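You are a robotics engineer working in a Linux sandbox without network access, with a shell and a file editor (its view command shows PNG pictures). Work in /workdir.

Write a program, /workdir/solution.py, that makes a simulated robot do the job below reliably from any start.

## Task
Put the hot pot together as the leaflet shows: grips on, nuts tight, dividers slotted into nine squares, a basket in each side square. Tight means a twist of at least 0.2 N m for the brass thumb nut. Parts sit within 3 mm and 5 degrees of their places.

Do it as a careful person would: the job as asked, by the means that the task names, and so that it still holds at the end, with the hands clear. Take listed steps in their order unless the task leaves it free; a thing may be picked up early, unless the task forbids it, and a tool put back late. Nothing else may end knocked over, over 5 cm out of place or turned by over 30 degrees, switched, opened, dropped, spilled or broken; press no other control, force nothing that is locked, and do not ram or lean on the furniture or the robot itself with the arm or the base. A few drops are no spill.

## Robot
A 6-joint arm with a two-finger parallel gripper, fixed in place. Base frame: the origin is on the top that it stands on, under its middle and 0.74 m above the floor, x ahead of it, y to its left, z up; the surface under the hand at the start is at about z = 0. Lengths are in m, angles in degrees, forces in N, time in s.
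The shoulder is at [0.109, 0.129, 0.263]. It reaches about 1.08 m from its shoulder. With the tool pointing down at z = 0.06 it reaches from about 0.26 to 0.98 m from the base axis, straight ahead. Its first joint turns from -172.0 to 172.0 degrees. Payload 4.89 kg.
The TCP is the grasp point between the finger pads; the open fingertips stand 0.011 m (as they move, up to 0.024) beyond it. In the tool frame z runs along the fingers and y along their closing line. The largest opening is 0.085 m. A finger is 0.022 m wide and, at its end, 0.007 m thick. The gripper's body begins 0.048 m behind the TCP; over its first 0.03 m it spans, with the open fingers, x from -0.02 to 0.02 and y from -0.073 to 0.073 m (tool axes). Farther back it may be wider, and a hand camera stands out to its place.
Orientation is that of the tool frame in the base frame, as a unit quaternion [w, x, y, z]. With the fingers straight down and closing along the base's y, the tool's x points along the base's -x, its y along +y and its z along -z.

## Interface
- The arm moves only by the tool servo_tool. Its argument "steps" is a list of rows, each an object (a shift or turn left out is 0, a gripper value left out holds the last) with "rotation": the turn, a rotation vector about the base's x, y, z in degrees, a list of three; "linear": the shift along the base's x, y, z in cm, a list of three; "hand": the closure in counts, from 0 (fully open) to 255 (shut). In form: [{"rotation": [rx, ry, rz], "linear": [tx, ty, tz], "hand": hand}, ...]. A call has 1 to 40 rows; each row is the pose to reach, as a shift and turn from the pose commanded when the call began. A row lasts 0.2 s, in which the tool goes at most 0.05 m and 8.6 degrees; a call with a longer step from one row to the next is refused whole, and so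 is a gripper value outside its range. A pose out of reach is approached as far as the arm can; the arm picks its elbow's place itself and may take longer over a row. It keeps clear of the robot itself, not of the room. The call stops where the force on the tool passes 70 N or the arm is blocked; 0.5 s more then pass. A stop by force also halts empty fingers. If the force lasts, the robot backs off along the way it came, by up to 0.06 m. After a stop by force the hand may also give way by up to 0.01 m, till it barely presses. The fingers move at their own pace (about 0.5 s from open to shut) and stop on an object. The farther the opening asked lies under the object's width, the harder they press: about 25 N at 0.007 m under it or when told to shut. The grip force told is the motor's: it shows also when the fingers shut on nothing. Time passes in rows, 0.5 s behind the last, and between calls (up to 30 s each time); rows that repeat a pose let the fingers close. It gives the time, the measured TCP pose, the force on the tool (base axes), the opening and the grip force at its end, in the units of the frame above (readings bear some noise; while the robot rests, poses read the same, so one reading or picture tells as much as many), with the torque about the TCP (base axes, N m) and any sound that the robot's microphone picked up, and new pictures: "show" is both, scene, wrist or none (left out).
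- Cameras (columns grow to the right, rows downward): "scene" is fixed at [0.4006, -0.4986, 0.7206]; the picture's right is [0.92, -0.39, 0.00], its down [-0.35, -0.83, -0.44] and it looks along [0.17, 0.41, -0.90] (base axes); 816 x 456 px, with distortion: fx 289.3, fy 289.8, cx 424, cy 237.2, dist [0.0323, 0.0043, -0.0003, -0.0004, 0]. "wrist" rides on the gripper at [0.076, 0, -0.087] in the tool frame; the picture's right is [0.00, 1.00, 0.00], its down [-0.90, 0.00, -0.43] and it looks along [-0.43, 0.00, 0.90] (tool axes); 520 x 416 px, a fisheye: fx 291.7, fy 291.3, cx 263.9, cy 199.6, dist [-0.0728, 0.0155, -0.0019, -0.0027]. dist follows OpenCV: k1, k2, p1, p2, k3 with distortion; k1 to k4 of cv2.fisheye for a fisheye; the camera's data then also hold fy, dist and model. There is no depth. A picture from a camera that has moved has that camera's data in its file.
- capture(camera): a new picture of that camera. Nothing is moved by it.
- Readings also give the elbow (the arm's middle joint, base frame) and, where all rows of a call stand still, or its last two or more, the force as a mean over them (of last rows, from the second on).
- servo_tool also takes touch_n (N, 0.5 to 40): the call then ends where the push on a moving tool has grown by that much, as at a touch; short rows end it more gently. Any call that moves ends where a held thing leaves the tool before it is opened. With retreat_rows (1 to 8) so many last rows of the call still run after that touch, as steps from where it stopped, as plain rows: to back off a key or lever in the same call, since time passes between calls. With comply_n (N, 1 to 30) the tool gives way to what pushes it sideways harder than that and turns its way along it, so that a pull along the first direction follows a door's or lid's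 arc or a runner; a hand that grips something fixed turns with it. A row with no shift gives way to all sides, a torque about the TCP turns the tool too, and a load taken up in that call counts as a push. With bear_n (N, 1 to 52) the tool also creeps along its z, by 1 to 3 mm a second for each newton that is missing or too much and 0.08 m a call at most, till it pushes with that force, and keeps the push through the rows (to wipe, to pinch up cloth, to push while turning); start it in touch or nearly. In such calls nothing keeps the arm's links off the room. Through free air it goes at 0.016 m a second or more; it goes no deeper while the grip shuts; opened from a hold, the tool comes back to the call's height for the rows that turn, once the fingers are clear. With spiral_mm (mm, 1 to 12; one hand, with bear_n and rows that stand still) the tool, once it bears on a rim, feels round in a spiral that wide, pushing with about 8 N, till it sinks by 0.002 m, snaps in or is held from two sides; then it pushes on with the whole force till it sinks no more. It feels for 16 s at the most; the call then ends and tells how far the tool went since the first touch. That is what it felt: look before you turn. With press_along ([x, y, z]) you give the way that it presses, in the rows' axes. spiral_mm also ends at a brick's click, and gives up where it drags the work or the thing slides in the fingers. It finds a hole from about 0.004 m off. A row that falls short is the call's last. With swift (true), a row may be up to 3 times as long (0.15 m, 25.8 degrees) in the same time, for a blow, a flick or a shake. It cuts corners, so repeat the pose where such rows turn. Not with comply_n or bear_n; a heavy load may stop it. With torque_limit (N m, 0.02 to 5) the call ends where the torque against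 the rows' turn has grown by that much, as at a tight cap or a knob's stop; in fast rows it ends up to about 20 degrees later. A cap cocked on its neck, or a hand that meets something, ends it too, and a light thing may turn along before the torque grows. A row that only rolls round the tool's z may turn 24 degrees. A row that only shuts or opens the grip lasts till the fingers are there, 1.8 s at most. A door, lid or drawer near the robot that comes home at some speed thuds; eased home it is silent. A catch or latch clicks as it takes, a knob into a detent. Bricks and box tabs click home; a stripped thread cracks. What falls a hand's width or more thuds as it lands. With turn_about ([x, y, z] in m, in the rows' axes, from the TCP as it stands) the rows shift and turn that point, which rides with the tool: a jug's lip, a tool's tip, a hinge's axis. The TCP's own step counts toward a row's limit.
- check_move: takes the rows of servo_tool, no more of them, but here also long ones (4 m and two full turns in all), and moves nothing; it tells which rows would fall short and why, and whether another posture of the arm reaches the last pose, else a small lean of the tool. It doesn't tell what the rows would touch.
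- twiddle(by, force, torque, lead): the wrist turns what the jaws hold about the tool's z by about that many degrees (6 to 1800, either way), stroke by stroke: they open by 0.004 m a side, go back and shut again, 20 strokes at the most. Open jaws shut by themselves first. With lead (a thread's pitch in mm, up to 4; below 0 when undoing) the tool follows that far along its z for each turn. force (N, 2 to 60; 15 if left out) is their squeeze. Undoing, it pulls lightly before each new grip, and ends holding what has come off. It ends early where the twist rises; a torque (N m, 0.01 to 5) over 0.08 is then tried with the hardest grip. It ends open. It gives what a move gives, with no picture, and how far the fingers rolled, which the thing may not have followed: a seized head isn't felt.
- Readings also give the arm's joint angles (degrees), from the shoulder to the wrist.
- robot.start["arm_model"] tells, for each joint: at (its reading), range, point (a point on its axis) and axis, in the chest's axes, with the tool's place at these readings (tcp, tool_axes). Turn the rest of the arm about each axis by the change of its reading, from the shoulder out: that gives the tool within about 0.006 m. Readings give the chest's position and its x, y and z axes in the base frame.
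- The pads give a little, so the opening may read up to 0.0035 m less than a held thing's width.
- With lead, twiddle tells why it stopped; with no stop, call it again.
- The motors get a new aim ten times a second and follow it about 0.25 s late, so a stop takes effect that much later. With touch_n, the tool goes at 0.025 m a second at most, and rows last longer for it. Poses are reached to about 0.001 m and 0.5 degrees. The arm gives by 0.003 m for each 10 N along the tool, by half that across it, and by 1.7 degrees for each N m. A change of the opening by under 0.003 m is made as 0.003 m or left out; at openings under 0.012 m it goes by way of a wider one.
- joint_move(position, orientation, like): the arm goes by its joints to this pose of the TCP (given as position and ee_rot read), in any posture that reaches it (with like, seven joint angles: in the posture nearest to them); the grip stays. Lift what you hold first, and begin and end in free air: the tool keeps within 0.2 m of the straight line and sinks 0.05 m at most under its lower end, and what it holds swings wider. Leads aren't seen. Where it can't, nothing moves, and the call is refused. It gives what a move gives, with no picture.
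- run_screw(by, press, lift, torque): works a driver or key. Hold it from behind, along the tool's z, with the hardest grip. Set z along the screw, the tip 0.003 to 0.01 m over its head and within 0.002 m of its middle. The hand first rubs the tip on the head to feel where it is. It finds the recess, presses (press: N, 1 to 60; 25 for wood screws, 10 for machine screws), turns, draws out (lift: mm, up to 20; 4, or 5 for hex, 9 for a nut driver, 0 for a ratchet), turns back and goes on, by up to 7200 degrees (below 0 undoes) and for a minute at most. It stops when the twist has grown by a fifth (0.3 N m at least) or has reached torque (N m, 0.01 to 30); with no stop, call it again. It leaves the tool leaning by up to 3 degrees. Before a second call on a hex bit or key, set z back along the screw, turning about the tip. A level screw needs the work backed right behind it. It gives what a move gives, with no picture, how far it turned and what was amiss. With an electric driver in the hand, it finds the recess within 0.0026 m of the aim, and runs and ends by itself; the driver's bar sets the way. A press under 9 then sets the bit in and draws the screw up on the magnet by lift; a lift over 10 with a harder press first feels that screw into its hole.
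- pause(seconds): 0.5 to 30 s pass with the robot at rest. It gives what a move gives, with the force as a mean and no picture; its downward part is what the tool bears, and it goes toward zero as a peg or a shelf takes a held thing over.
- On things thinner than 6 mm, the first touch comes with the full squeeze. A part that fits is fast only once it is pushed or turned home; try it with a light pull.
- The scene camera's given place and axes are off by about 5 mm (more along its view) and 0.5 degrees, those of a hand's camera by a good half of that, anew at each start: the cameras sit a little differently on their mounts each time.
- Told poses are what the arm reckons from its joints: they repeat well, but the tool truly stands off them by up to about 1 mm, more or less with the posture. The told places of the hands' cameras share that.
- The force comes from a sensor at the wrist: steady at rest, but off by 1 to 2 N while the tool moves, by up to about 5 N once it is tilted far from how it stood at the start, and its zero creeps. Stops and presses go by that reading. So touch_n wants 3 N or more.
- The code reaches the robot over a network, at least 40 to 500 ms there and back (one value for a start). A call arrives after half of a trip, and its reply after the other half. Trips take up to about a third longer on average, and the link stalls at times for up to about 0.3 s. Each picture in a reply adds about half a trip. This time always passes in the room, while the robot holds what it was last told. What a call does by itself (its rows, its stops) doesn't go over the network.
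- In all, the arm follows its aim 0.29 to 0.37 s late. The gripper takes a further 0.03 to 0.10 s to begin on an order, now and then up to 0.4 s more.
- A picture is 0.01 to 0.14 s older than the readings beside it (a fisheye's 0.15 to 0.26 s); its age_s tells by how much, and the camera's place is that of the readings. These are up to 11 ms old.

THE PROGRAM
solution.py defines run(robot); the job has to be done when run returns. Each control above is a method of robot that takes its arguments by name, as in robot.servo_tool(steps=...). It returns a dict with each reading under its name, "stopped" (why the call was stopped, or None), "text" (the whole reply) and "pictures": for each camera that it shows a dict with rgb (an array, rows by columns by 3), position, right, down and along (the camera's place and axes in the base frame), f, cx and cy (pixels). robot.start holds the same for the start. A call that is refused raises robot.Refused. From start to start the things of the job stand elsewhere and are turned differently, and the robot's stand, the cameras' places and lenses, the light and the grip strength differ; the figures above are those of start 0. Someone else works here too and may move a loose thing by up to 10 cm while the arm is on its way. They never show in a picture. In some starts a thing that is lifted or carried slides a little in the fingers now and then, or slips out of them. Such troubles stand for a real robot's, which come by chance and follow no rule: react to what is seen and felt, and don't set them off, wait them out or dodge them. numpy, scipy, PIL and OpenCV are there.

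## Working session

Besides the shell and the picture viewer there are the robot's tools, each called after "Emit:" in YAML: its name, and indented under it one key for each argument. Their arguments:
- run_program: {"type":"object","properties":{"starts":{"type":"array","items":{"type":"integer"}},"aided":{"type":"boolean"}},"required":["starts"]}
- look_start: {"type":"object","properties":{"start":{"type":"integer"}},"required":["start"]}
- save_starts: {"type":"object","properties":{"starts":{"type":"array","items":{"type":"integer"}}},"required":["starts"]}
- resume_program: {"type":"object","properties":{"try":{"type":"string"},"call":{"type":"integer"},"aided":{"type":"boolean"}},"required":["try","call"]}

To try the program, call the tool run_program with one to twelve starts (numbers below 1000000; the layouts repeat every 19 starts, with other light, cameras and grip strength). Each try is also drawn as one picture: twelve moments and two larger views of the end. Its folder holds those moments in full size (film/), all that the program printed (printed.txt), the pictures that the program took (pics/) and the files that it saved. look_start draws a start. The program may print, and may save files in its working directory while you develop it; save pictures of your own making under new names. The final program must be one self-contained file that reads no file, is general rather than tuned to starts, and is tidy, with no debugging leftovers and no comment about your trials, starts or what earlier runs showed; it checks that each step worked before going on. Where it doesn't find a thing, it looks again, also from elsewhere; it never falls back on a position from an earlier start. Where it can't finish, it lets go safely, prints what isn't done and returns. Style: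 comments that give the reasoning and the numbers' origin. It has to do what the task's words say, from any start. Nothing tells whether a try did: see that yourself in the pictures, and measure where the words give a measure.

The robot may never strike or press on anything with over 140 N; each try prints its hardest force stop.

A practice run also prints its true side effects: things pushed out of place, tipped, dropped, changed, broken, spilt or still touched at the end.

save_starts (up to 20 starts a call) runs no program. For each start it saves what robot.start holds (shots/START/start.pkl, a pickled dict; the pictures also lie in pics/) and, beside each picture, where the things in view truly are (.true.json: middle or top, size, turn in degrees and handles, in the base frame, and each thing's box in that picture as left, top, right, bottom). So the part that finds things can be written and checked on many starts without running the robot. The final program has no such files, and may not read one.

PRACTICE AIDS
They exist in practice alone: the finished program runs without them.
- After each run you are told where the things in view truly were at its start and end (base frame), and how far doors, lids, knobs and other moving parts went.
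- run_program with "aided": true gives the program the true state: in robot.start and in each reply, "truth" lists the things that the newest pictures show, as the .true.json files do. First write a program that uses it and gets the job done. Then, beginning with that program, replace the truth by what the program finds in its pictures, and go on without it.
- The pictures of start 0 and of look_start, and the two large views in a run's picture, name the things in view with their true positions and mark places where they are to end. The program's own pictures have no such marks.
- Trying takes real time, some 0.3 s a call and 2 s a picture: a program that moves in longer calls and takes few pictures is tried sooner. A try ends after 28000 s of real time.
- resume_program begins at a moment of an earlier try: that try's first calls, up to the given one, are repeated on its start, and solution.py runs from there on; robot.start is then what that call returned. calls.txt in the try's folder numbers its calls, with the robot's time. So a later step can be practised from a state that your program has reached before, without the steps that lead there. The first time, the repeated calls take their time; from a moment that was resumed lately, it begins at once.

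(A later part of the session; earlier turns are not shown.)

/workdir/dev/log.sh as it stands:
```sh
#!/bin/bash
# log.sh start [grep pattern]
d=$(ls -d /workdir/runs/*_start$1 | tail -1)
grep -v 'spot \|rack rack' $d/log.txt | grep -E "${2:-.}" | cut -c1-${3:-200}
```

Emit:
run_program:
  starts: [115,116,117,118,119,120,121,122,123,124,125,126]

```text
start 115: the program ran to its end; ended at 1812 s after 561 calls; force stops 0; side effects: none; picture: runs/062_start115/film.png
truly, at the start (base frame, m): 
truly, at the end (base frame, m): hot pot middle [0.338, -0.552, 0.042], turned -102.0 degrees; divider middle [0.373, -0.56, 0.033], turned -102.0 degrees; divider middle [0.303, -0.545, 0.033], turned -102.0 degrees; divider middle [0.33, -0.587, 0.033], turned -12.0 degrees; divider middle [0.345, -0.517, 0.033], turned -12.0 degrees; dipping basket middle [0.322, -0.624, 0.059], turned 46.0 degrees; dipping basket middle [0.266, -0.537, 0.059], turned 0.0 degrees; dipping basket middle [0.354, -0.48, 0.059], turned -19.0 degrees; dipping basket middle [0.409, -0.566, 0.059], turned -124.0 degrees; wooden grip middle [0.307, -0.695, 0.065], turned 78.0 degrees; wooden grip middle [0.368, -0.409, 0.065], turned 78.0 degrees; brass thumb nut middle [0.369, -0.409, 0.079], turned -14.0 degrees; brass thumb nut middle [0.307, -0.695, 0.079], turned -119.0 degrees; leaflet middle [0.622, -0.431, 0.133], turned -90.0 degrees; divider rack middle [0.27, -0.244, 0.014], turned -88.0 degrees
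Setback: the jaws shut to 0.0 mm, which is no grip
Setback: the basket does not sit in its place

start 116: the program ran to its end; ended at 1532 s after 489 calls; force stops 0; side effects: none; picture: runs/062_start116/film.png
truly, at the start (base frame, m): hot pot middle [0.506, -0.242, 0.042], turned 139.0 degrees; divider middle [0.414, 0.172, 0.039], turned 9.0 degrees; divider middle [0.42, 0.133, 0.039], turned 9.0 degrees; divider middle [0.426, 0.093, 0.039], turned 9.0 degrees; divider middle [0.433, 0.054, 0.039], turned 9.0 degrees; dipping basket middle [0.929, -0.562, 0.055], turned 63.0 degrees; dipping basket middle [0.742, -0.217, 0.055], turned 68.0 degrees; dipping basket middle [1.034, -0.293, 0.055], turned 139.0 degrees; dipping basket middle [0.709, -0.469, 0.055], turned -64.0 degrees; wooden grip middle [0.924, -0.305, 0.007], turned -98.0 degrees; wooden grip middle [0.71, -0.337, 0.007], turned 121.0 degrees; brass thumb nut middle [0.799, -0.408, 0.007], turned -180.0 degrees; brass thumb nut middle [0.819, -0.478, 0.007], turned 134.0 degrees; divider rack middle [0.423, 0.113, 0.014], turned -81.0 degrees
truly, at the end (base frame, m): hot pot middle [0.51, -0.241, 0.042], turned 140.0 degrees; divider middle [0.487, -0.268, 0.033], turned -40.0 degrees; divider middle [0.533, -0.213, 0.033], turned -41.0 degrees; divider middle [0.483, -0.217, 0.033], turned 50.0 degrees; divider middle [0.537, -0.263, 0.033], turned 50.0 degrees; dipping basket middle [0.566, -0.288, 0.059], turned 97.0 degrees; dipping basket middle [0.455, -0.194, 0.059], turned 58.0 degrees; dipping basket middle [0.558, -0.185, 0.059], turned 159.0 degrees; dipping basket middle [0.463, -0.296, 0.059], turned -59.0 degrees; wooden grip middle [0.622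, -0.335, 0.065], turned -40.0 degrees; wooden grip middle [0.399, -0.146, 0.065], turned 140.0 degrees; brass thumb nut middle [0.621, -0.335, 0.079], turned -179.0 degrees; brass thumb nut middle [0.399, -0.146, 0.079], turned 135.0 degrees; leaflet middle [0.871, -0.036, 0.133], turned -45.0 degrees; divider rack middle [0.423, 0.113, 0.014], turned -81.0 degrees
Setback: the divider does not go into its place

start 117: the program ran to its end; ended at 1435 s after 440 calls; force stops 0; side effects: none; picture: runs/062_start117/film.png
truly, at the start (base frame, m): hot pot middle [0.303, -0.489, 0.042], turned -93.0 degrees; divider middle [0.279, -0.131, 0.039], turned -3.0 degrees; divider middle [0.277, -0.171, 0.039], turned -3.0 degrees; divider middle [0.275, -0.211, 0.039], turned -3.0 degrees; divider middle [0.273, -0.251, 0.039], turned -3.0 degrees; dipping basket middle [0.47, -0.878, 0.055], turned -160.0 degrees; dipping basket middle [0.059, -0.72, 0.055], turned 114.0 degrees; dipping basket middle [0.402, -0.712, 0.055], turned 48.0 degrees; dipping basket middle [0.224, -0.769, 0.055], turned 94.0 degrees; wooden grip middle [0.12, -0.596, 0.007], turned 59.0 degrees; wooden grip middle [0.338, -0.981, 0.007], turned -143.0 degrees; brass thumb nut middle [0.178, -0.879, 0.007], turned 33.0 degrees; brass thumb nut middle [0.358, -0.872, 0.007], turned 176.0 degrees
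truly, at the end (base frame, m): hot pot middle [0.302, -0.489, 0.042], turned -93.0 degrees; divider middle [0.266, -0.487, 0.033], turned -93.0 degrees; divider middle [0.338, -0.491, 0.033], turned -93.0 degrees; divider middle [0.3, -0.525, 0.033], turned -3.0 degrees; divider middle [0.304, -0.453, 0.033], turned -3.0 degrees; dipping basket middle [0.376, -0.491, 0.059], turned -148.0 degrees; dipping basket middle [0.305, -0.416, 0.059], turned 142.0 degrees; dipping basket middle [0.298, -0.562, 0.059], turned 45.0 degrees; dipping basket middle [0.229, -0.484, 0.059], turned 106.0 degrees; wooden grip middle [0.309, -0.343, 0.065], turned 87.0 degrees; wooden grip middle [0.295, -0.635, 0.065], turned -93.0 degrees; brass thumb nut middle [0.309, -0.343, 0.079], turned 48.0 degrees; brass thumb nut middle [0.295, -0.635, 0.079], turned 162.0 degrees; leaflet middle [0.583, -0.55, 0.133], turned -83.0 degrees; divider rack middle [0.276, -0.191, 0.014], turned -93.0 degrees

start 118: the program ran to its end; ended at 3617 s after 1141 calls; force stops 0; side effects: none; picture: runs/062_start118/film.png
truly, at the start (base frame, m): 
truly, at the end (base frame, m): hot pot middle [0.312, -0.496, 0.042], turned -89.0 degrees; divider middle [0.349, -0.496, 0.033], turned -90.0 degrees; divider middle [0.277, -0.496, 0.033], turned -89.0 degrees; divider middle [0.313, -0.532, 0.033], turned 1.0 degrees; divider middle [0.312, -0.46, 0.033], turned 1.0 degrees; dipping basket middle [0.239, -0.497, 0.059], turned -84.0 degrees; dipping basket middle [0.311, -0.422, 0.059], turned -147.0 degrees; dipping basket middle [0.313, -0.569, 0.059], turned 177.0 degrees; dipping basket middle [0.385, -0.494, 0.059], turned -45.0 degrees; wooden grip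 middle [0.314, -0.641, 0.065], turned 90.0 degrees; wooden grip middle [0.311, -0.349, 0.065], turned 91.0 degrees; brass thumb nut middle [0.314, -0.642, 0.079], turned 103.0 degrees; brass thumb nut middle [0.311, -0.35, 0.079], turned -90.0 degrees; leaflet middle [0.618, -0.405, 0.133], turned -91.0 degrees; divider rack middle [0.393, -0.174, 0.014], turned -93.0 degrees
Setback: it slipped out of the fingers
Setback: the divider is nowhere to be seen
Setback: the divider is nowhere to be seen
Setback: the divider is nowhere to be seen
Setback: the divider is nowhere to be seen

start 119: the program ran to its end; ended at 1777 s after 619 calls; force stops 0; side effects: none; picture: runs/062_start119/film.png
truly, at the start (base frame, m): hot pot middle [0.541, -0.203, 0.042], turned 27.0 degrees; divider middle [0.344, 0.094, 0.039], turned 49.0 degrees; divider middle [0.374, 0.068, 0.039], turned 49.0 degrees; divider middle [0.404, 0.042, 0.039], turned 49.0 degrees; divider middle [0.435, 0.016, 0.039], turned 49.0 degrees; dipping basket middle [0.643, -0.389, 0.055], turned 133.0 degrees; dipping basket middle [0.871, -0.219, 0.055], turned -169.0 degrees; dipping basket middle [0.549, -0.556, 0.055], turned 23.0 degrees; dipping basket middle [0.671, -0.493, 0.055], turned -6.0 degrees; wooden grip middle [0.893, -0.333, 0.007], turned -90.0 degrees; wooden grip middle [0.773, -0.312, 0.007], turned 123.0 degrees; brass thumb nut middle [0.791, -0.522, 0.007], turned -145.0 degrees; brass thumb nut middle [0.692, -0.338, 0.007], turned 13.0 degrees; leaflet middle [0.741, 0.036, 0.133], turned -46.0 degrees; divider rack middle [0.389, 0.055, 0.014], turned -41.0 degrees
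truly, at the end (base frame, m): hot pot middle [0.54, -0.201, 0.042], turned 27.0 degrees; divider middle [0.556, -0.232, 0.033], turned 27.0 degrees; divider middle [0.524, -0.168, 0.033], turned 27.0 degrees; divider middle [0.508, -0.216, 0.033], turned -63.0 degrees; divider middle [0.572, -0.184, 0.033], turned 117.0 degrees; dipping basket middle [0.605, -0.167, 0.059], turned 146.0 degrees; dipping basket middle [0.473, -0.233, 0.059], turned 173.0 degrees; dipping basket middle [0.507, -0.135, 0.059], turned 49.0 degrees; dipping basket middle [0.572, -0.267, 0.059], turned 4.0 degrees; wooden grip middle [0.409, -0.267, 0.065], turned -153.0 degrees; wooden grip middle [0.67, -0.135, 0.065], turned -153.0 degrees; brass thumb nut middle [0.67, -0.136, 0.079], turned -144.0 degrees; brass thumb nut middle [0.409, -0.266, 0.079], turned 126.0 degrees; leaflet middle [0.741, 0.036, 0.133], turned -46.0 degrees; divider rack middle [0.389, 0.055, 0.014], turned -40.0 degrees
Setback: it slipped out of the fingers
Setback: it slipped out of the fingers
Setback: it slipped out of the fingers

start 120: the program ran to its end; ended at 1310 s after 443 calls; force stops 0; side effects: none; picture: runs/062_start120/film.png
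truly, at the start (base frame, m): hot pot middle [0.319, -0.536, 0.042], turned -78.0 degrees; divider middle [0.298, -0.18, 0.039], turned 19.0 degrees; divider middle [0.311, -0.218, 0.039], turned 19.0 degrees; divider middle [0.325, -0.256, 0.039], turned 19.0 degrees; divider middle [0.338, -0.294, 0.039], turned 19.0 degrees; dipping basket middle [0.091, -0.549, 0.055], turned -34.0 degrees; dipping basket middle [0.329, -0.817, 0.055], turned -67.0 degrees; dipping basket middle [0.28, -0.935, 0.055], turned -144.0 degrees; dipping basket middle [0.4, -0.945, 0.055], turned 0.0 degrees; wooden grip middle [0.106, -0.729, 0.007], turned 89.0 degrees; wooden grip middle [0.474, -0.826, 0.007], turned 64.0 degrees; brass thumb nut middle [0.207, -0.965, 0.007], turned -5.0 degrees; brass thumb nut middle [0.037, -0.797, 0.007], turned 76.0 degrees; leaflet middle [0.593, -0.556, 0.133], turned -94.0 degrees; divider rack middle [0.318, -0.237, 0.014], turned -71.0 degrees
truly, at the end (base frame, m): hot pot middle [0.318, -0.535, 0.042], turned -78.0 degrees; divider middle [0.354, -0.528, 0.033], turned -78.0 degrees; divider middle [0.283, -0.543, 0.033], turned -78.0 degrees; divider middle [0.326, -0.57, 0.033], turned 12.0 degrees; divider middle [0.31, -0.5, 0.033], turned 12.0 degrees; dipping basket middle [0.248, -0.551, 0.059], turned -21.0 degrees; dipping basket middle [0.303, -0.463, 0.059], turned -55.0 degrees; dipping basket middle [0.334, -0.607, 0.059], turned -131.0 degrees; dipping basket middle [0.391, -0.518, 0.059], turned -2.0 degrees; wooden grip middle [0.288, -0.393, 0.065], turned 102.0 degrees; wooden grip middle [0.35, -0.678, 0.065], turned 102.0 degrees; brass thumb nut middle [0.349, -0.678, 0.079], turned 3.0 degrees; brass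 thumb nut middle [0.287, -0.392, 0.079], turned 98.0 degrees; leaflet middle [0.593, -0.556, 0.133], turned -94.0 degrees; divider rack middle [0.318, -0.237, 0.014], turned -71.0 degrees

start 121: the program ran to its end; ended at 1319 s after 441 calls; force stops 0; side effects: none; picture: runs/062_start121/film.png
truly, at the start (base frame, m): hot pot middle [0.269, 0.568, 0.042], turned 19.0 degrees; divider middle [0.337, 0.202, 0.039], turned -156.0 degrees; divider middle [0.321, 0.239, 0.039], turned -156.0 degrees; divider middle [0.304, 0.276, 0.039], turned -156.0 degrees; divider middle [0.288, 0.312, 0.039], turned -156.0 degrees; dipping basket middle [0.195, 0.868, 0.055], turned -129.0 degrees; dipping basket middle [0.314, 0.803, 0.055], turned 118.0 degrees; dipping basket middle [0.214, 0.774, 0.055], turned 93.0 degrees; dipping basket middle [0.297, 0.95, 0.055], turned 38.0 degrees; wooden grip middle [0.032, 0.87, 0.007], turned -113.0 degrees; wooden grip middle [0.056, 0.982, 0.007], turned 168.0 degrees; brass thumb nut middle [-0.057, 0.833, 0.007], turned 29.0 degrees; brass thumb nut middle [0.114, 0.803, 0.007], turned -71.0 degrees; leaflet middle [-0.063, 0.545, 0.133], turned 96.0 degrees
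truly, at the end (base frame, m): hot pot middle [0.268, 0.566, 0.042], turned 19.0 degrees; divider middle [0.28, 0.531, 0.033], turned -161.0 degrees; divider middle [0.256, 0.599, 0.033], turned -161.0 degrees; divider middle [0.302, 0.577, 0.033], turned -71.0 degrees; divider middle [0.235, 0.553, 0.033], turned -71.0 degrees; dipping basket middle [0.243, 0.635, 0.059], turned -139.0 degrees; dipping basket middle [0.2, 0.542, 0.059], turned 123.0 degrees; dipping basket middle [0.337, 0.591, 0.059], turned 82.0 degrees; dipping basket middle [0.292, 0.497, 0.059], turned 27.0 degrees; wooden grip middle [0.406, 0.615, 0.065], turned -161.0 degrees; wooden grip middle [0.13, 0.518, 0.065], turned -161.0 degrees; brass thumb nut middle [0.13, 0.517, 0.079], turned 10.0 degrees; brass thumb nut middle [0.406, 0.615, 0.079], turned -105.0 degrees; divider rack middle [0.313, 0.257, 0.014], turned 114.0 degrees; leaflet middle [-0.063, 0.545, 0.133], turned 96.0 degrees

start 122: the program ran to its end; ended at 1377 s after 443 calls; force stops 0; side effects: none; picture: runs/062_start122/film.png
truly, at the start (base frame, m): hot pot middle [0.515, -0.179, 0.042], turned 40.0 degrees; divider middle [0.358, 0.134, 0.039], turned 52.0 degrees; divider middle [0.389, 0.109, 0.039], turned 52.0 degrees; divider middle [0.421, 0.085, 0.039], turned 52.0 degrees; divider middle [0.452, 0.06, 0.039], turned 52.0 degrees; dipping basket middle [0.715, -0.346, 0.055], turned -134.0 degrees; dipping basket middle [0.803, -0.452, 0.055], turned -124.0 degrees; dipping basket middle [0.575, -0.417, 0.055], turned -144.0 degrees; dipping basket middle [0.915, -0.453, 0.055], turned 145.0 degrees; wooden grip middle [0.747, -0.244, 0.007], turned -55.0 degrees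; wooden grip middle [0.864, -0.352, 0.007], turned 44.0 degrees; brass thumb nut middle [0.902, -0.294, 0.007], turned -160.0 degrees; brass thumb nut middle [0.802, -0.167, 0.007], turned -60.0 degrees; leaflet middle [0.824, 0.025, 0.133], turned -45.0 degrees; divider rack middle [0.405, 0.097, 0.014], turned -38.0 degrees
truly, at the end (base frame, m): hot pot middle [0.514, -0.176, 0.042], turned 40.0 degrees; divider middle [0.491, -0.148, 0.033], turned 39.0 degrees; divider middle [0.537, -0.204, 0.033], turned 40.0 degrees; divider middle [0.487, -0.199, 0.033], turned -51.0 degrees; divider middle [0.542, -0.153, 0.033], turned 129.0 degrees; dipping basket middle [0.468, -0.12, 0.059], turned -126.0 degrees; dipping basket middle [0.57, -0.129, 0.059], turned -114.0 degrees; dipping basket middle [0.458, -0.223, 0.059], turned -134.0 degrees; dipping basket middle [0.561, -0.232, 0.059], turned 139.0 degrees; wooden grip middle [0.627, -0.083, 0.065], turned 40.0 degrees; wooden grip middle [0.402, -0.27, 0.065], turned 40.0 degrees; brass thumb nut middle [0.626, -0.083, 0.079], turned -162.0 degrees; brass thumb nut middle [0.402, -0.27, 0.079], turned -92.0 degrees; leaflet middle [0.824, 0.025, 0.133], turned -45.0 degrees; divider rack middle [0.405, 0.097, 0.014], turned -38.0 degrees

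start 123: the program ran to its end; ended at 1352 s after 455 calls; force stops 0; side effects: none; picture: runs/062_start123/film.png
truly, at the start (base frame, m): hot pot middle [0.532, -0.15, 0.042], turned -40.0 degrees; divider middle [0.316, 0.155, 0.039], turned 43.0 degrees; divider middle [0.344, 0.126, 0.039], turned 43.0 degrees; divider middle [0.371, 0.097, 0.039], turned 43.0 degrees; divider middle [0.399, 0.068, 0.039], turned 43.0 degrees; dipping basket middle [0.74, -0.397, 0.055], turned -170.0 degrees; dipping basket middle [0.671, -0.476, 0.055], turned -138.0 degrees; dipping basket middle [0.974, -0.349, 0.055], turned 170.0 degrees; dipping basket middle [0.816, -0.457, 0.055], turned 142.0 degrees; wooden grip middle [0.408, -0.305, 0.007], turned -92.0 degrees; wooden grip middle [0.651, -0.333, 0.007], turned 131.0 degrees; brass thumb nut middle [0.752, -0.231, 0.007], turned 129.0 degrees; brass thumb nut middle [0.938, -0.476, 0.007], turned -110.0 degrees; leaflet middle [0.744, 0.002, 0.133], turned -46.0 degrees; divider rack middle [0.357, 0.112, 0.014], turned -47.0 degrees
truly, at the end (base frame, m): hot pot middle [0.53, -0.151, 0.042], turned -41.0 degrees; divider middle [0.506, -0.177, 0.033], turned -41.0 degrees; divider middle [0.554, -0.123, 0.033], turned -41.0 degrees; divider middle [0.557, -0.173, 0.033], turned 49.0 degrees; divider middle [0.503, -0.128, 0.033], turned 49.0 degrees; dipping basket middle [0.586, -0.199, 0.059], turned -166.0 degrees; dipping basket middle [0.475, -0.103, 0.059], turned -120.0 degrees; dipping basket middle [0.578, -0.095, 0.059], turned 174.0 degrees; dipping basket middle [0.482, -0.206, 0.059], turned 146.0 degrees; wooden grip middle [0.42, -0.055, 0.065], turned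 -41.0 degrees; wooden grip middle [0.641, -0.247, 0.065], turned 139.0 degrees; brass thumb nut middle [0.42, -0.055, 0.079], turned 128.0 degrees; brass thumb nut middle [0.641, -0.246, 0.079], turned -108.0 degrees; leaflet middle [0.744, 0.002, 0.133], turned -46.0 degrees; divider rack middle [0.357, 0.112, 0.014], turned -47.0 degrees

start 124: the program ran to its end; ended at 1387 s after 437 calls; force stops 0; side effects: none; picture: runs/062_start124/film.png
truly, at the start (base frame, m): hot pot middle [0.564, -0.165, 0.042], turned -117.0 degrees; divider middle [0.327, 0.089, 0.039], turned 83.0 degrees; divider middle [0.366, 0.084, 0.039], turned 83.0 degrees; divider middle [0.406, 0.08, 0.039], turned 83.0 degrees; divider middle [0.446, 0.075, 0.039], turned 83.0 degrees; dipping basket middle [0.598, -0.507, 0.055], turned -2.0 degrees; dipping basket middle [0.762, -0.635, 0.055], turned -25.0 degrees; dipping basket middle [0.921, -0.305, 0.055], turned 56.0 degrees; dipping basket middle [0.73, -0.294, 0.055], turned -21.0 degrees; wooden grip middle [0.82, -0.245, 0.007], turned -172.0 degrees; wooden grip middle [0.714, -0.44, 0.007], turned 34.0 degrees; brass thumb nut middle [1.004, -0.384, 0.007], turned -78.0 degrees; brass thumb nut middle [0.843, -0.343, 0.007], turned -155.0 degrees
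truly, at the end (base frame, m): hot pot middle [0.562, -0.163, 0.042], turned -117.0 degrees; divider middle [0.53, -0.146, 0.033], turned 63.0 degrees; divider middle [0.594, -0.178, 0.033], turned 63.0 degrees; divider middle [0.578, -0.13, 0.033], turned -26.0 degrees; divider middle [0.546, -0.194, 0.033], turned 153.0 degrees; dipping basket middle [0.594, -0.097, 0.059], turned 32.0 degrees; dipping basket middle [0.626, -0.196, 0.059], turned -7.0 degrees; dipping basket middle [0.527, -0.227, 0.059], turned 45.0 degrees; dipping basket middle [0.496, -0.129, 0.059], turned -17.0 degrees; wooden grip middle [0.628, -0.032, 0.065], turned 64.0 degrees; wooden grip middle [0.497, -0.293, 0.065], turned 62.0 degrees; brass thumb nut middle [0.496, -0.293, 0.079], turned -98.0 degrees; brass thumb nut middle [0.627, -0.032, 0.079], turned -143.0 degrees; leaflet middle [0.882, -0.034, 0.133], turned -46.0 degrees

start 125: the program ran to its end; ended at 1493 s after 463 calls; force stops 0; side effects: none; picture: runs/062_start125/film.png
truly, at the start (base frame, m): hot pot middle [0.561, -0.169, 0.042], turned 59.0 degrees; divider middle [0.328, 0.05, 0.039], turned 53.0 degrees; divider middle [0.36, 0.026, 0.039], turned 53.0 degrees; divider middle [0.392, 0.002, 0.039], turned 53.0 degrees; divider middle [0.424, -0.022, 0.039], turned 53.0 degrees; dipping basket middle [0.718, -0.61, 0.055], turned -124.0 degrees; dipping basket middle [0.793, -0.442, 0.055], turned 141.0 degrees; dipping basket middle [0.81, -0.301, 0.055], turned -34.0 degrees; dipping basket middle [0.588, -0.446, 0.055], turned -49.0 degrees; wooden grip middle [0.981, -0.302, 0.007], turned -32.0 degrees; wooden grip middle [0.871, -0.363, 0.007], turned 175.0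 degrees; brass thumb nut middle [0.866, -0.465, 0.007], turned 89.0 degrees; brass thumb nut middle [0.648, -0.347, 0.007], turned 48.0 degrees; leaflet middle [0.82, -0.005, 0.133], turned -46.0 degrees; divider rack middle [0.376, 0.014, 0.014], turned -37.0 degrees
truly, at the end (base frame, m): hot pot middle [0.559, -0.167, 0.042], turned 59.0 degrees; divider middle [0.59, -0.186, 0.033], turned 59.0 degrees; divider middle [0.528, -0.148, 0.033], turned 59.0 degrees; divider middle [0.541, -0.197, 0.033], turned -31.0 degrees; divider middle [0.577, -0.136, 0.033], turned 149.0 degrees; dipping basket middle [0.622, -0.205, 0.059], turned -111.0 degrees; dipping basket middle [0.496, -0.128, 0.059], turned 147.0 degrees; dipping basket middle [0.596, -0.104, 0.059], turned -18.0 degrees; dipping basket middle [0.52, -0.23, 0.059], turned -35.0 degrees; wooden grip middle [0.483, -0.291, 0.065], turned 59.0 degrees; wooden grip middle [0.635, -0.042, 0.065], turned -122.0 degrees; brass thumb nut middle [0.483, -0.292, 0.079], turned 64.0 degrees; brass thumb nut middle [0.635, -0.042, 0.079], turned 68.0 degrees; leaflet middle [0.82, -0.005, 0.133], turned -46.0 degrees; divider rack middle [0.376, 0.014, 0.014], turned -37.0 degrees

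start 126: the program ran to its end; ended at 1462 s after 533 calls; force stops 0; side effects: none; picture: runs/062_start126/film.png
truly, at the start (base frame, m): 
truly, at the end (base frame, m): hot pot middle [0.298, -0.409, 0.042], turned 15.0 degrees; divider middle [0.288, -0.374, 0.033], turned 15.0 degrees; divider middle [0.308, -0.443, 0.033], turned 16.0 degrees; divider middle [0.264, -0.418, 0.033], turned -74.0 degrees; divider middle [0.333, -0.4, 0.033], turned 106.0 degrees; dipping basket middle [0.228, -0.428, 0.059], turned 22.0 degrees; dipping basket middle [0.368, -0.388, 0.059], turned -167.0 degrees; dipping basket middle [0.317, -0.479, 0.059], turned 45.0 degrees; dipping basket middle [0.279, -0.338, 0.059], turned 34.0 degrees; wooden grip middle [0.439, -0.37, 0.065], turned -165.0 degrees; wooden grip middle [0.157, -0.448, 0.065], turned 15.0 degrees; brass thumb nut middle [0.157, -0.448, 0.079], turned -82.0 degrees; brass thumb nut middle [0.438, -0.37, 0.079], turned 131.0 degrees; leaflet middle [0.611, -0.457, 0.133], turned -92.0 degrees; divider rack middle [0.362, -0.145, 0.014], turned -87.0 degrees
Setback: it slipped out of the fingers
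Setback: it slipped out of the fingers
```

```bash
cd /workdir; ls; ls runs | tail -14; cd dev; wc -l src/*.py; ./log.sh 118 'TROUBLE|==|plate|located|divider div' 220 | head -120
```

```text
__pycache__
dev
pics
runs
shots
solution.py
start0
v
061_start113
061_start114
062_start115
062_start116
062_start117
062_start118
062_start119
062_start120
062_start121
062_start122
062_start123
062_start124
062_start125
062_start126
   100 src/00_head.py
    95 src/05_parts.py
   102 src/10_camera.py
   150 src/20_world.py
   198 src/30_arm.py
   156 src/40_find.py
   199 src/50_measure.py
   261 src/55_fallen.py
   187 src/60_cell.py
   338 src/70_take.py
   210 src/80_put.py
   529 src/85_recover.py
   114 src/90_job.py
    68 src/dbg.py
    22 src/t1.py
    11 src/t2.py
    12 src/t3.py
    44 src/t4.py
    14 src/t5.py
    16 src/t6.py
    44 src/t7.py
    18 src/t8.py
     6 src/t9.py
     8 src/t_state.py
  2902 total
[25 63.9] == grip False None
[54 134.2] == grip False None
[83 200.0] == nut False None
[128 457.4] == nut False None
[173 709.5] == divider False None
[182 731.5] divider divider[390.0,-193.8,10.0 yaw -183.00 tilt 0.0,0.0] 0.9371
[182 731.5] divider divider[388.3,-233.7,10.0 yaw -183.00 tilt 0.0,0.0] 0.821
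[182 731.5] divider divider[392.8,-153.8,10.0 yaw -183.00 tilt 0.0,0.0] 0.8872
[182 731.5] divider divider[394.8,-113.9,10.0 yaw -183.00 tilt 0.0,0.0] 0.8978
[193 761.3] TROUBLE it slipped out of the fingers 
[193 761.3] == divider True None
[194 763.1] == divider False [ 0.2759 -0.5007  0.1452]
[206 794.5] plate divider[275.8,-504.0,57.8 yaw -269.27 tilt -0.2,-0.2] 179.7 (0.5194 0.5503 0.6241 0.6349 0.6661) 0.6877 0.005131 0
[214 816.2] plate divider[274.4,-487.5,61.6 yaw -269.76 tilt 0.2,-0.8] 179.2 (0.4675 0.4801 0.5262 0.5888 0.6141) 0.631 0.01845 0
[223 846.4] plate divider[526.6,-373.5,-0.5 yaw -91.45 tilt -1.4,37.2] 40.48 (0.3454 0.4069 0.4142 0.4424 0.4541) 0.488 0.0001324 0
[232 876.2] plate divider[523.1,-364.3,-6.2 yaw -91.16 tilt 24.0,3.9] 25.11 (0.3294 0.3482 0.396 0.414 0.4214) 0.4262 -0.01049 0
[242 909.1] plate divider[-81.7,-373.5,42.1 yaw -90.04 tilt 1.3,-34.3] 143.2 (0.3365 0.346 0.3467 0.3608 0.3734) 0.4094 0.0001138 0
[246 919.4] plate divider[-74.6,-346.1,40.3 yaw -89.95 tilt -0.4,-39.6] 136.3 (0.3628 0.3816 0.405 0.4074 0.4133) 0.4212 0.0003729 0
[254 943.9] plate divider[274.2,-494.6,5.4 yaw -91.13 tilt 2.1,0.3] 2.158 (0.45 0.4774 0.4807 0.4825 0.5103) 0.5124 0.3649 0
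[263 972.9] plate divider[275.3,-505.2,60.4 yaw -269.14 tilt -0.7,-0.7] 179 (0.4485 0.4611 0.4789 0.5477 0.6449) 0.6748 -0.007377 0
[272 1001.8] plate divider[177.2,-990.1,123.1 yaw -0.33 tilt 35.4,-45.0] 90.25 (0.336 0.3849 0.416 0.4371 0.5221) 0.5417 0.0004302 0
[287 1045.1] plate divider[434.4,-555.5,126.1 yaw 89.10 tilt 8.2,-33.0] 143.6 (0.3146 0.3343 0.346 0.3634 0.3634) 0.3958 0.006698 0
[296 1075.6] plate divider[696.9,-58.5,34.4 yaw -90.26 tilt 27.8,41.8] 61.19 (0.4408 0.463 0.4726 0.5069 0.5498) 0.5635 0.005547 0
[305 1102.4] plate divider[707.1,-72.6,34.6 yaw 89.65 tilt 32.9,-34.2] 55.97 (0.4136 0.4303 0.4509 0.4549 0.4672) 0.483 -0.002733 0
[316 1142.3] plate divider[305.7,-1172.5,-23.6 yaw -180.23 tilt 4.1,40.7] 45.52 (0.4599 0.4647 0.4777 0.4866 0.4923) 0.3882 0.001738 0
[324 1169.5] plate divider[383.3,257.4,65.7 yaw -180.50 tilt -0.2,-36.7] 140.1 (0.3898 0.4045 0.4124 0.4247 0.446) 0.4613 0.08627 0
[333 1199.1] plate divider[338.4,193.8,70.4 yaw -0.34 tilt 0.4,-24.6] 25.42 (0.423 0.4277 0.4332 0.4593 0.5027) 0.5153 0.007869 0
[333 1199.1] TROUBLE the divider is nowhere to be seen 
[333 1199.1] == divider True [ 0.2759 -0.5007  0.1452]
[333 1199.1] == divider False [ 0.2759 -0.5007  0.1452]
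[345 1236.1] plate divider[275.6,-503.3,57.7 yaw -269.09 tilt -0.2,-0.4] 179.6 (0.3089 0.4388 0.5632 0.5815 0.6373) 0.6683 -0.003813 0
[354 1264.5] plate divider[275.2,-488.5,60.6 yaw -89.48 tilt 0.1,0.3] 179.7 (0.3941 0.4073 0.485 0.5695 0.6067) 0.6349 -0.00294 0
[362 1288.2] plate divider[275.8,-489.4,2.9 yaw -89.71 tilt -1.2,1.4] 1.817 (0.3825 0.3832 0.3953 0.4147 0.4421) 0.4517 0.05869 0
[371 1317.7] plate divider[274.8,-487.3,61.1 yaw -89.58 tilt 0.0,0.4] 179.6 (0.4674 0.502 0.5378 0.5821 0.6267) 0.6365 0.01351 0
[380 1347.3] plate divider[275.3,-486.6,60.7 yaw -269.94 tilt 0.1,0.1] 179.8 (0.3324 0.3443 0.3629 0.3861 0.3866) 0.4061 0.01654 0
[389 1375.7] plate divider[275.0,-487.0,60.4 yaw -269.85 tilt 0.6,-0.7] 179.1 (0.4643 0.4933 0.5386 0.5935 0.6147) 0.6455 -0.003105 0
[398 1405.8] plate divider[273.8,-502.6,6.5 yaw -93.22 tilt 5.8,1.0] 5.845 (0.4288 0.4343 0.4467 0.4515 0.4521) 0.4828 0.4171 0
[409 1445.5] plate divider[275.9,-487.9,60.0 yaw 89.88 tilt -0.0,-0.2] 179.8 (0.4147 0.4632 0.5752 0.6042 0.6219) 0.6548 -0.00106 0
[418 1474.8] plate divider[178.4,-1056.1,71.2 yaw -180.53 tilt 35.3,45.1] 90.19 (0.3981 0.4208 0.421 0.4213 0.5403) 0.5694 -0.001325 0
[424 1490.5] plate divider[211.5,-1082.1,51.3 yaw -180.35 tilt 35.3,45.2] 89.77 (0.447 0.4582 0.4591 0.4653 0.4717) 0.5025 -0.004555 0
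[433 1519.0] plate divider[278.1,-518.7,64.0 yaw -269.14 tilt -0.8,-0.6] 179 (0.302 0.3283 0.3299 0.3538 0.3634) 0.3709 0.05344 0
[442 1549.8] plate divider[694.7,-60.5,36.6 yaw -90.20 tilt 27.5,41.9] 61.14 (0.4433 0.4481 0.4945 0.5266 0.5549) 0.5689 0.003166 0
[451 1576.8] plate divider[737.4,-130.4,-6.5 yaw -90.17 tilt 3.2,35.3] 38.23 (0.431 0.4472 0.475 0.5065 0.5638) 0.5429 -0.01531 0
[462 1616.4] plate divider[236.0,-1121.7,25.2 yaw -0.36 tilt 2.4,-41.3] 133.7 (0.4206 0.4251 0.4417 0.4474 0.4603) 0.4005 0.003168 0
[462 1616.4] plate divider[315.6,-1167.5,-19.0 yaw -0.17 tilt -4.6,-40.5] 45.39 (0.5093 0.5096 0.5146 0.5169 0.5486) 0.4331 -0.0001088 0
[470 1644.1] plate divider[602.6,114.9,43.8 yaw -180.08 tilt -0.6,-35.4] 141.9 (0.4082 0.4144 0.4225 0.4252 0.4392) 0.4567 0.01117 0
[479 1671.7] plate divider[604.3,149.8,-1.8 yaw -180.55 tilt -0.6,39.0] 42.86 (0.3482 0.3788 0.3803 0.3846 0.4039) 0.4165 0.03251 0
[479 1671.7] TROUBLE the divider is nowhere to be seen 
[479 1671.7] == divider True [ 0.2759 -0.5007  0.1452]
[479 1671.7] == divider False [ 0.2759 -0.5007  0.1452]
[491 1707.3] plate divider[275.9,-504.2,58.9 yaw -268.98 tilt -0.4,-0.3] 179.5 (0.4469 0.5714 0.5937 0.6207 0.6623) 0.6977 -0.007604 0
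[500 1735.0] plate divider[275.2,-487.8,60.4 yaw -89.56 tilt 0.0,0.2] 179.8 (0.3936 0.4045 0.4913 0.6054 0.6143) 0.645 0.009352 0
[508 1757.9] plate divider[275.8,-489.3,0.9 yaw -89.03 tilt -1.6,0.5] 1.676 (0.3485 0.3957 0.3984 0.4003 0.4379) 0.4391 0.09383 0
[517 1786.7] plate divider[275.3,-504.1,60.2 yaw -269.51 tilt 0.1,-0.3] 179.7 (0.4321 0.5643 0.5813 0.5904 0.6237) 0.656 -0.0111 0
[526 1815.7] plate divider[275.6,-494.6,2.3 yaw -90.04 tilt 0.6,0.2] 0.6594 (0.3317 0.3381 0.3558 0.3627 0.4112) 0.4152 0.4459 0
[535 1843.8] plate divider[275.4,-504.1,60.1 yaw -89.33 tilt 0.0,0.8] 179.2 (0.4521 0.5028 0.5568 0.581 0.623) 0.6542 0.004342 0
[544 1873.3] plate divider[274.8,-494.3,4.1 yaw -89.83 tilt 0.7,0.4] 0.8016 (0.3834 0.3835 0.4052 0.4513 0.4682) 0.4792 0.6478 0
[555 1912.4] plate divider[275.6,-503.7,60.2 yaw -89.33 tilt 0.2,0.5] 179.5 (0.4687 0.4948 0.5962 0.5992 0.6286) 0.6589 -0.001815 0
[564 1941.1] plate divider[175.8,-1008.8,107.7 yaw -180.01 tilt -35.4,45.0] 90.13 (0.3595 0.402 0.412 0.4568 0.4691) 0.5195 0.00458 0
[570 1955.8] plate divider[215.1,-1133.4,15.0 yaw -0.63 tilt 34.5,-39.5] 113.8 (0.4631) 0.5074 -0.008255 0
[579 1984.9] plate divider[277.6,-514.7,5.0 yaw -89.86 tilt -1.0,3.2] 3.355 (0.4085 0.4243 0.4286 0.4442 0.4518) 0.4649 0.02417 0
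[587 2007.3] plate divider[275.2,-504.8,60.5 yaw -269.22 tilt -0.4,-1.2] 178.7 (0.4856 0.5008 0.5089 0.5168 0.6277) 0.647 -0.005764 0
[596 2037.3] plate divider[274.2,-490.8,61.7 yaw -90.88 tilt 2.4,2.6] 176.5 (0.3568 0.3808 0.4643 0.4646 0.466) 0.51 -0.00939 0
[605 2065.8] plate divider[275.2,-487.5,60.5 yaw -89.48 tilt 0.0,0.7] 179.3 (0.4256 0.465 0.4664 0.6261 0.6389) 0.6652 0.001715 0
[614 2095.3] plate divider[-121.7,-629.6,55.6 yaw 90.00 tilt -0.8,-5.1] 174.8 (0.4495 0.4502 0.456 0.4813 0.4831) 0.5197 0.002721 0
[625 2135.6] plate divider[-83.1,-635.2,46.1 yaw -269.89 tilt -0.3,31.6] 146.6 (0.2208 0.2294 0.2339 0.2653 0.3626) 0.3695 0.0002782 0
[634 2163.8] plate divider[354.4,-1060.4,86.7 yaw -180.31 tilt -34.0,41.0] 111.6 (0.3018 0.3269 0.3292 0.3406 0.3769) 0.353 -0.0002108 0
[645 2204.5] plate divider[365.5,253.8,66.7 yaw -180.26 tilt 0.8,-37.8] 138.7 (0.396 0.3997 0.4086 0.4408 0.4521) 0.4689 -0.01232 0
[654 2234.0] plate divider[344.5,342.4,5.2 yaw -0.31 tilt 0.5,15.8] 15.99 (0.3837 0.3883 0.389 0.3945 0.4188) 0.4259 0.00459 0
[654 2234.0] TROUBLE the divider is nowhere to be seen 
[654 2234.0] == divider True [ 0.2759 -0.5007  0.1452]
[654 2234.0] == divider False [ 0.2759 -0.5007  0.1452]
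[666 2270.8] plate divider[276.1,-504.9,58.2 yaw -269.10 tilt -1.4,-0.2] 178.6 (0.4596 0.463 0.5039 0.617 0.6481) 0.6758 0.01069 0
[674 2292.9] plate divider[274.6,-487.5,61.6 yaw -269.86 tilt 0.3,-0.5] 179.4 (0.4636 0.4932 0.538 0.5844 0.6072) 0.6204 0.01182 0
[683 2322.9] plate divider[276.7,-494.7,0.6 yaw -90.15 tilt -3.3,0.1] 3.302 (0.3148 0.3761 0.3867 0.3943 0.427) 0.4292 0.2476 0
[692 2351.4] plate divider[275.6,-503.9,60.1 yaw -269.27 tilt -0.1,-0.6] 179.4 (0.4851 0.4905 0.4971 0.5812 0.6156) 0.6655 0.006039 0
[702 2384.8] plate divider[275.1,-494.3,2.6 yaw -89.79 tilt 0.5,-0.2] 0.5082 (0.3431 0.3443 0.3505 0.3614 0.4027) 0.4163 0.4262 0
[710 2407.7] plate divider[275.0,-486.7,60.4 yaw -269.55 tilt 0.0,-0.2] 179.8 (0.4459 0.4657 0.4952 0.6169 0.6274) 0.6522 -0.0004989 0
[720 2441.6] plate divider[274.3,-494.7,5.5 yaw 89.36 tilt -1.5,-1.1] 1.869 (0.3215 0.3321 0.3494 0.3514 0.3956) 0.4525 0.3428 0
[729 2469.7] plate divider[275.5,-503.7,60.3 yaw -269.39 tilt 0.2,-0.9] 179 (0.4824 0.4902 0.5737 0.5899 0.641) 0.6639 -0.005163 0
[738 2498.6] plate divider[176.0,-1057.4,70.0 yaw -0.25 tilt 35.3,-45.1] 90.03 (0.4195 0.4293 0.4402 0.4599 0.5302) 0.5397 0.0008373 0
[744 2515.8] plate divider[160.4,-1088.0,46.6 yaw -180.04 tilt 35.2,45.2] 88.36 (0.4063 0.4092 0.4201 0.4501 0.4672) 0.5018 -0.002921 0
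[753 2544.6] plate divider[330.9,-615.3,81.1 yaw -7.50 tilt -33.1,1.7] 144.7 (0.2843 0.2857 0.2871 0.2925 0.2954) 0.3165 0.01019 0
[761 2569.0] plate divider[273.4,-490.2,61.1 yaw 89.55 tilt -1.7,-3.2] 176.4 (0.4201 0.4223 0.4343 0.4446 0.4671) 0.4864 -0.003604 0
[770 2598.0] plate divider[275.4,-504.3,60.6 yaw -269.28 tilt -0.1,-0.8] 179.2 (0.4858 0.4875 0.5108 0.586 0.6395) 0.6576 -0.004304 0
[779 2631.5] plate divider[186.5,-560.8,26.6 yaw -83.03 tilt 34.3,40.3] 67.4 (0.4694 0.4728 0.4733 0.4813 0.5136) 0.5481 0.001302 0
[790 2668.1] plate divider[220.3,-492.1,50.7 yaw -96.85 tilt 1.4,-56.3] 79.46 (0.2761 0.282 0.2879 0.3067 0.3389) 0.4112 0.06214 0
[799 2698.2] plate divider[285.3,-578.2,43.8 yaw -30.62 tilt 38.0,41.7] 79.92 (0.3938 0.4085 0.4129 0.4296 0.4423) 0.4444 2.944e-06 0
[807 2721.4] plate divider[276.0,-502.5,60.1 yaw -269.78 tilt 0.4,-0.3] 179.5 (0.4343 0.4585 0.4656 0.5835 0.5856) 0.6215 0.003844 0
[816 2751.8] plate divider[483.8,230.3,80.6 yaw -0.23 tilt 0.4,38.5] 137.8 (0.3984 0.4086 0.4433 0.4458 0.475) 0.4861 0.003928 0
[825 2779.8] plate divider[443.2,210.4,58.6 yaw 0.01 tilt -16.0,-41.0] 50.13 (0.3753 0.3754 0.3763 0.3917 0.4013) 0.4177 0.03368 0
[825 2779.8] TROUBLE the divider is nowhere to be seen 
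[825 2779.8] == divider True [ 0.2759 -0.5007  0.1452]
[825 2779.8] == divider False [ 0.2759 -0.5007  0.1452]
[837 2817.0] plate divider[275.8,-504.0,57.7 yaw -268.97 tilt -0.5,-0.3] 179.4 (0.4755 0.5399 0.5969 0.6077 0.6597) 0.6751 -0.01851 0
[845 2839.2] plate divider[274.8,-505.2,61.4 yaw -89.57 tilt 0.1,0.8] 179.2 (0.4183 0.4766 0.516 0.5254 0.609) 0.638 -0.002607 0
[854 2869.6] plate divider[276.3,-500.9,1.9 yaw -89.96 tilt 1.3,1.6] 2.055 (0.3889 0.4055 0.4256 0.4291 0.4349) 0.4512 0.2066 0
[863 2898.1] plate divider[274.7,-487.9,61.0 yaw -89.69 tilt -0.3,1.2] 178.8 (0.4595 0.4996 0.5485 0.5699 0.6142) 0.6331 0.01499 0
[873 2931.7] plate divider[275.1,-494.2,2.5 yaw -89.99 tilt 0.7,-0.3] 0.7659 (0.341 0.3446 0.3448 0.3692 0.3909) 0.4063 0.4361 0
[881 2954.3] plate divider[275.4,-503.9,60.0 yaw -269.42 tilt -0.0,-0.8] 179.2 (0.4771 0.4844 0.5501 0.5507 0.6071) 0.6301 0.01323 0
[891 2988.2] plate divider[263.8,-496.3,18.3 yaw 86.15 tilt -5.3,2.7] 5.957 (0.3337 0.3381 0.3456 0.348 0.3854) 0.4054 0.05743 0
[900 3016.1] plate divider[276.1,-495.6,3.3 yaw -89.71 tilt 0.4,1.4] 1.469 (0.4387 0.5317 0.5891 0.6022 0.6242) 0.6508 0.4705 0
[900 3016.1] located divider[276.1,-495.6,3.3 yaw -89.71 tilt 0.4,1.4] 1.469
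[904 3029.9] == divider False None
[913 3051.4] divider divider[390.9,-193.8,10.0 yaw -182.50 tilt 0.0,0.0] 0.9123
[913 3051.4] divider divider[389.4,-233.8,10.0 yaw -183.00 tilt 0.0,0.0] 0.8824
[913 3051.4] divider divider[394.9,-113.9,10.0 yaw -182.50 tilt 0.0,0.0] 0.8418
[936 3113.3] == divider False None
[945 3134.9] divider divider[390.2,-193.8,10.0 yaw -183.00 tilt 0.0,0.0] 0.8929
[945 3134.9] divider divider[388.9,-233.8,10.0 yaw -183.00 tilt 0.0,0.0] 0.9207
[968 3195.9] == divider False None
[977 3217.2] divider divider[391.2,-194.1,10.0 yaw -183.00 tilt 0.0,0.0] 0.9073
[1000 3276.3] == basket False None
[1035 3355.2] == basket False None
[1064 3422.7] == basket False None
[1093 3500.9] == basket False None
[1127 3586.4] == inspect False None
```

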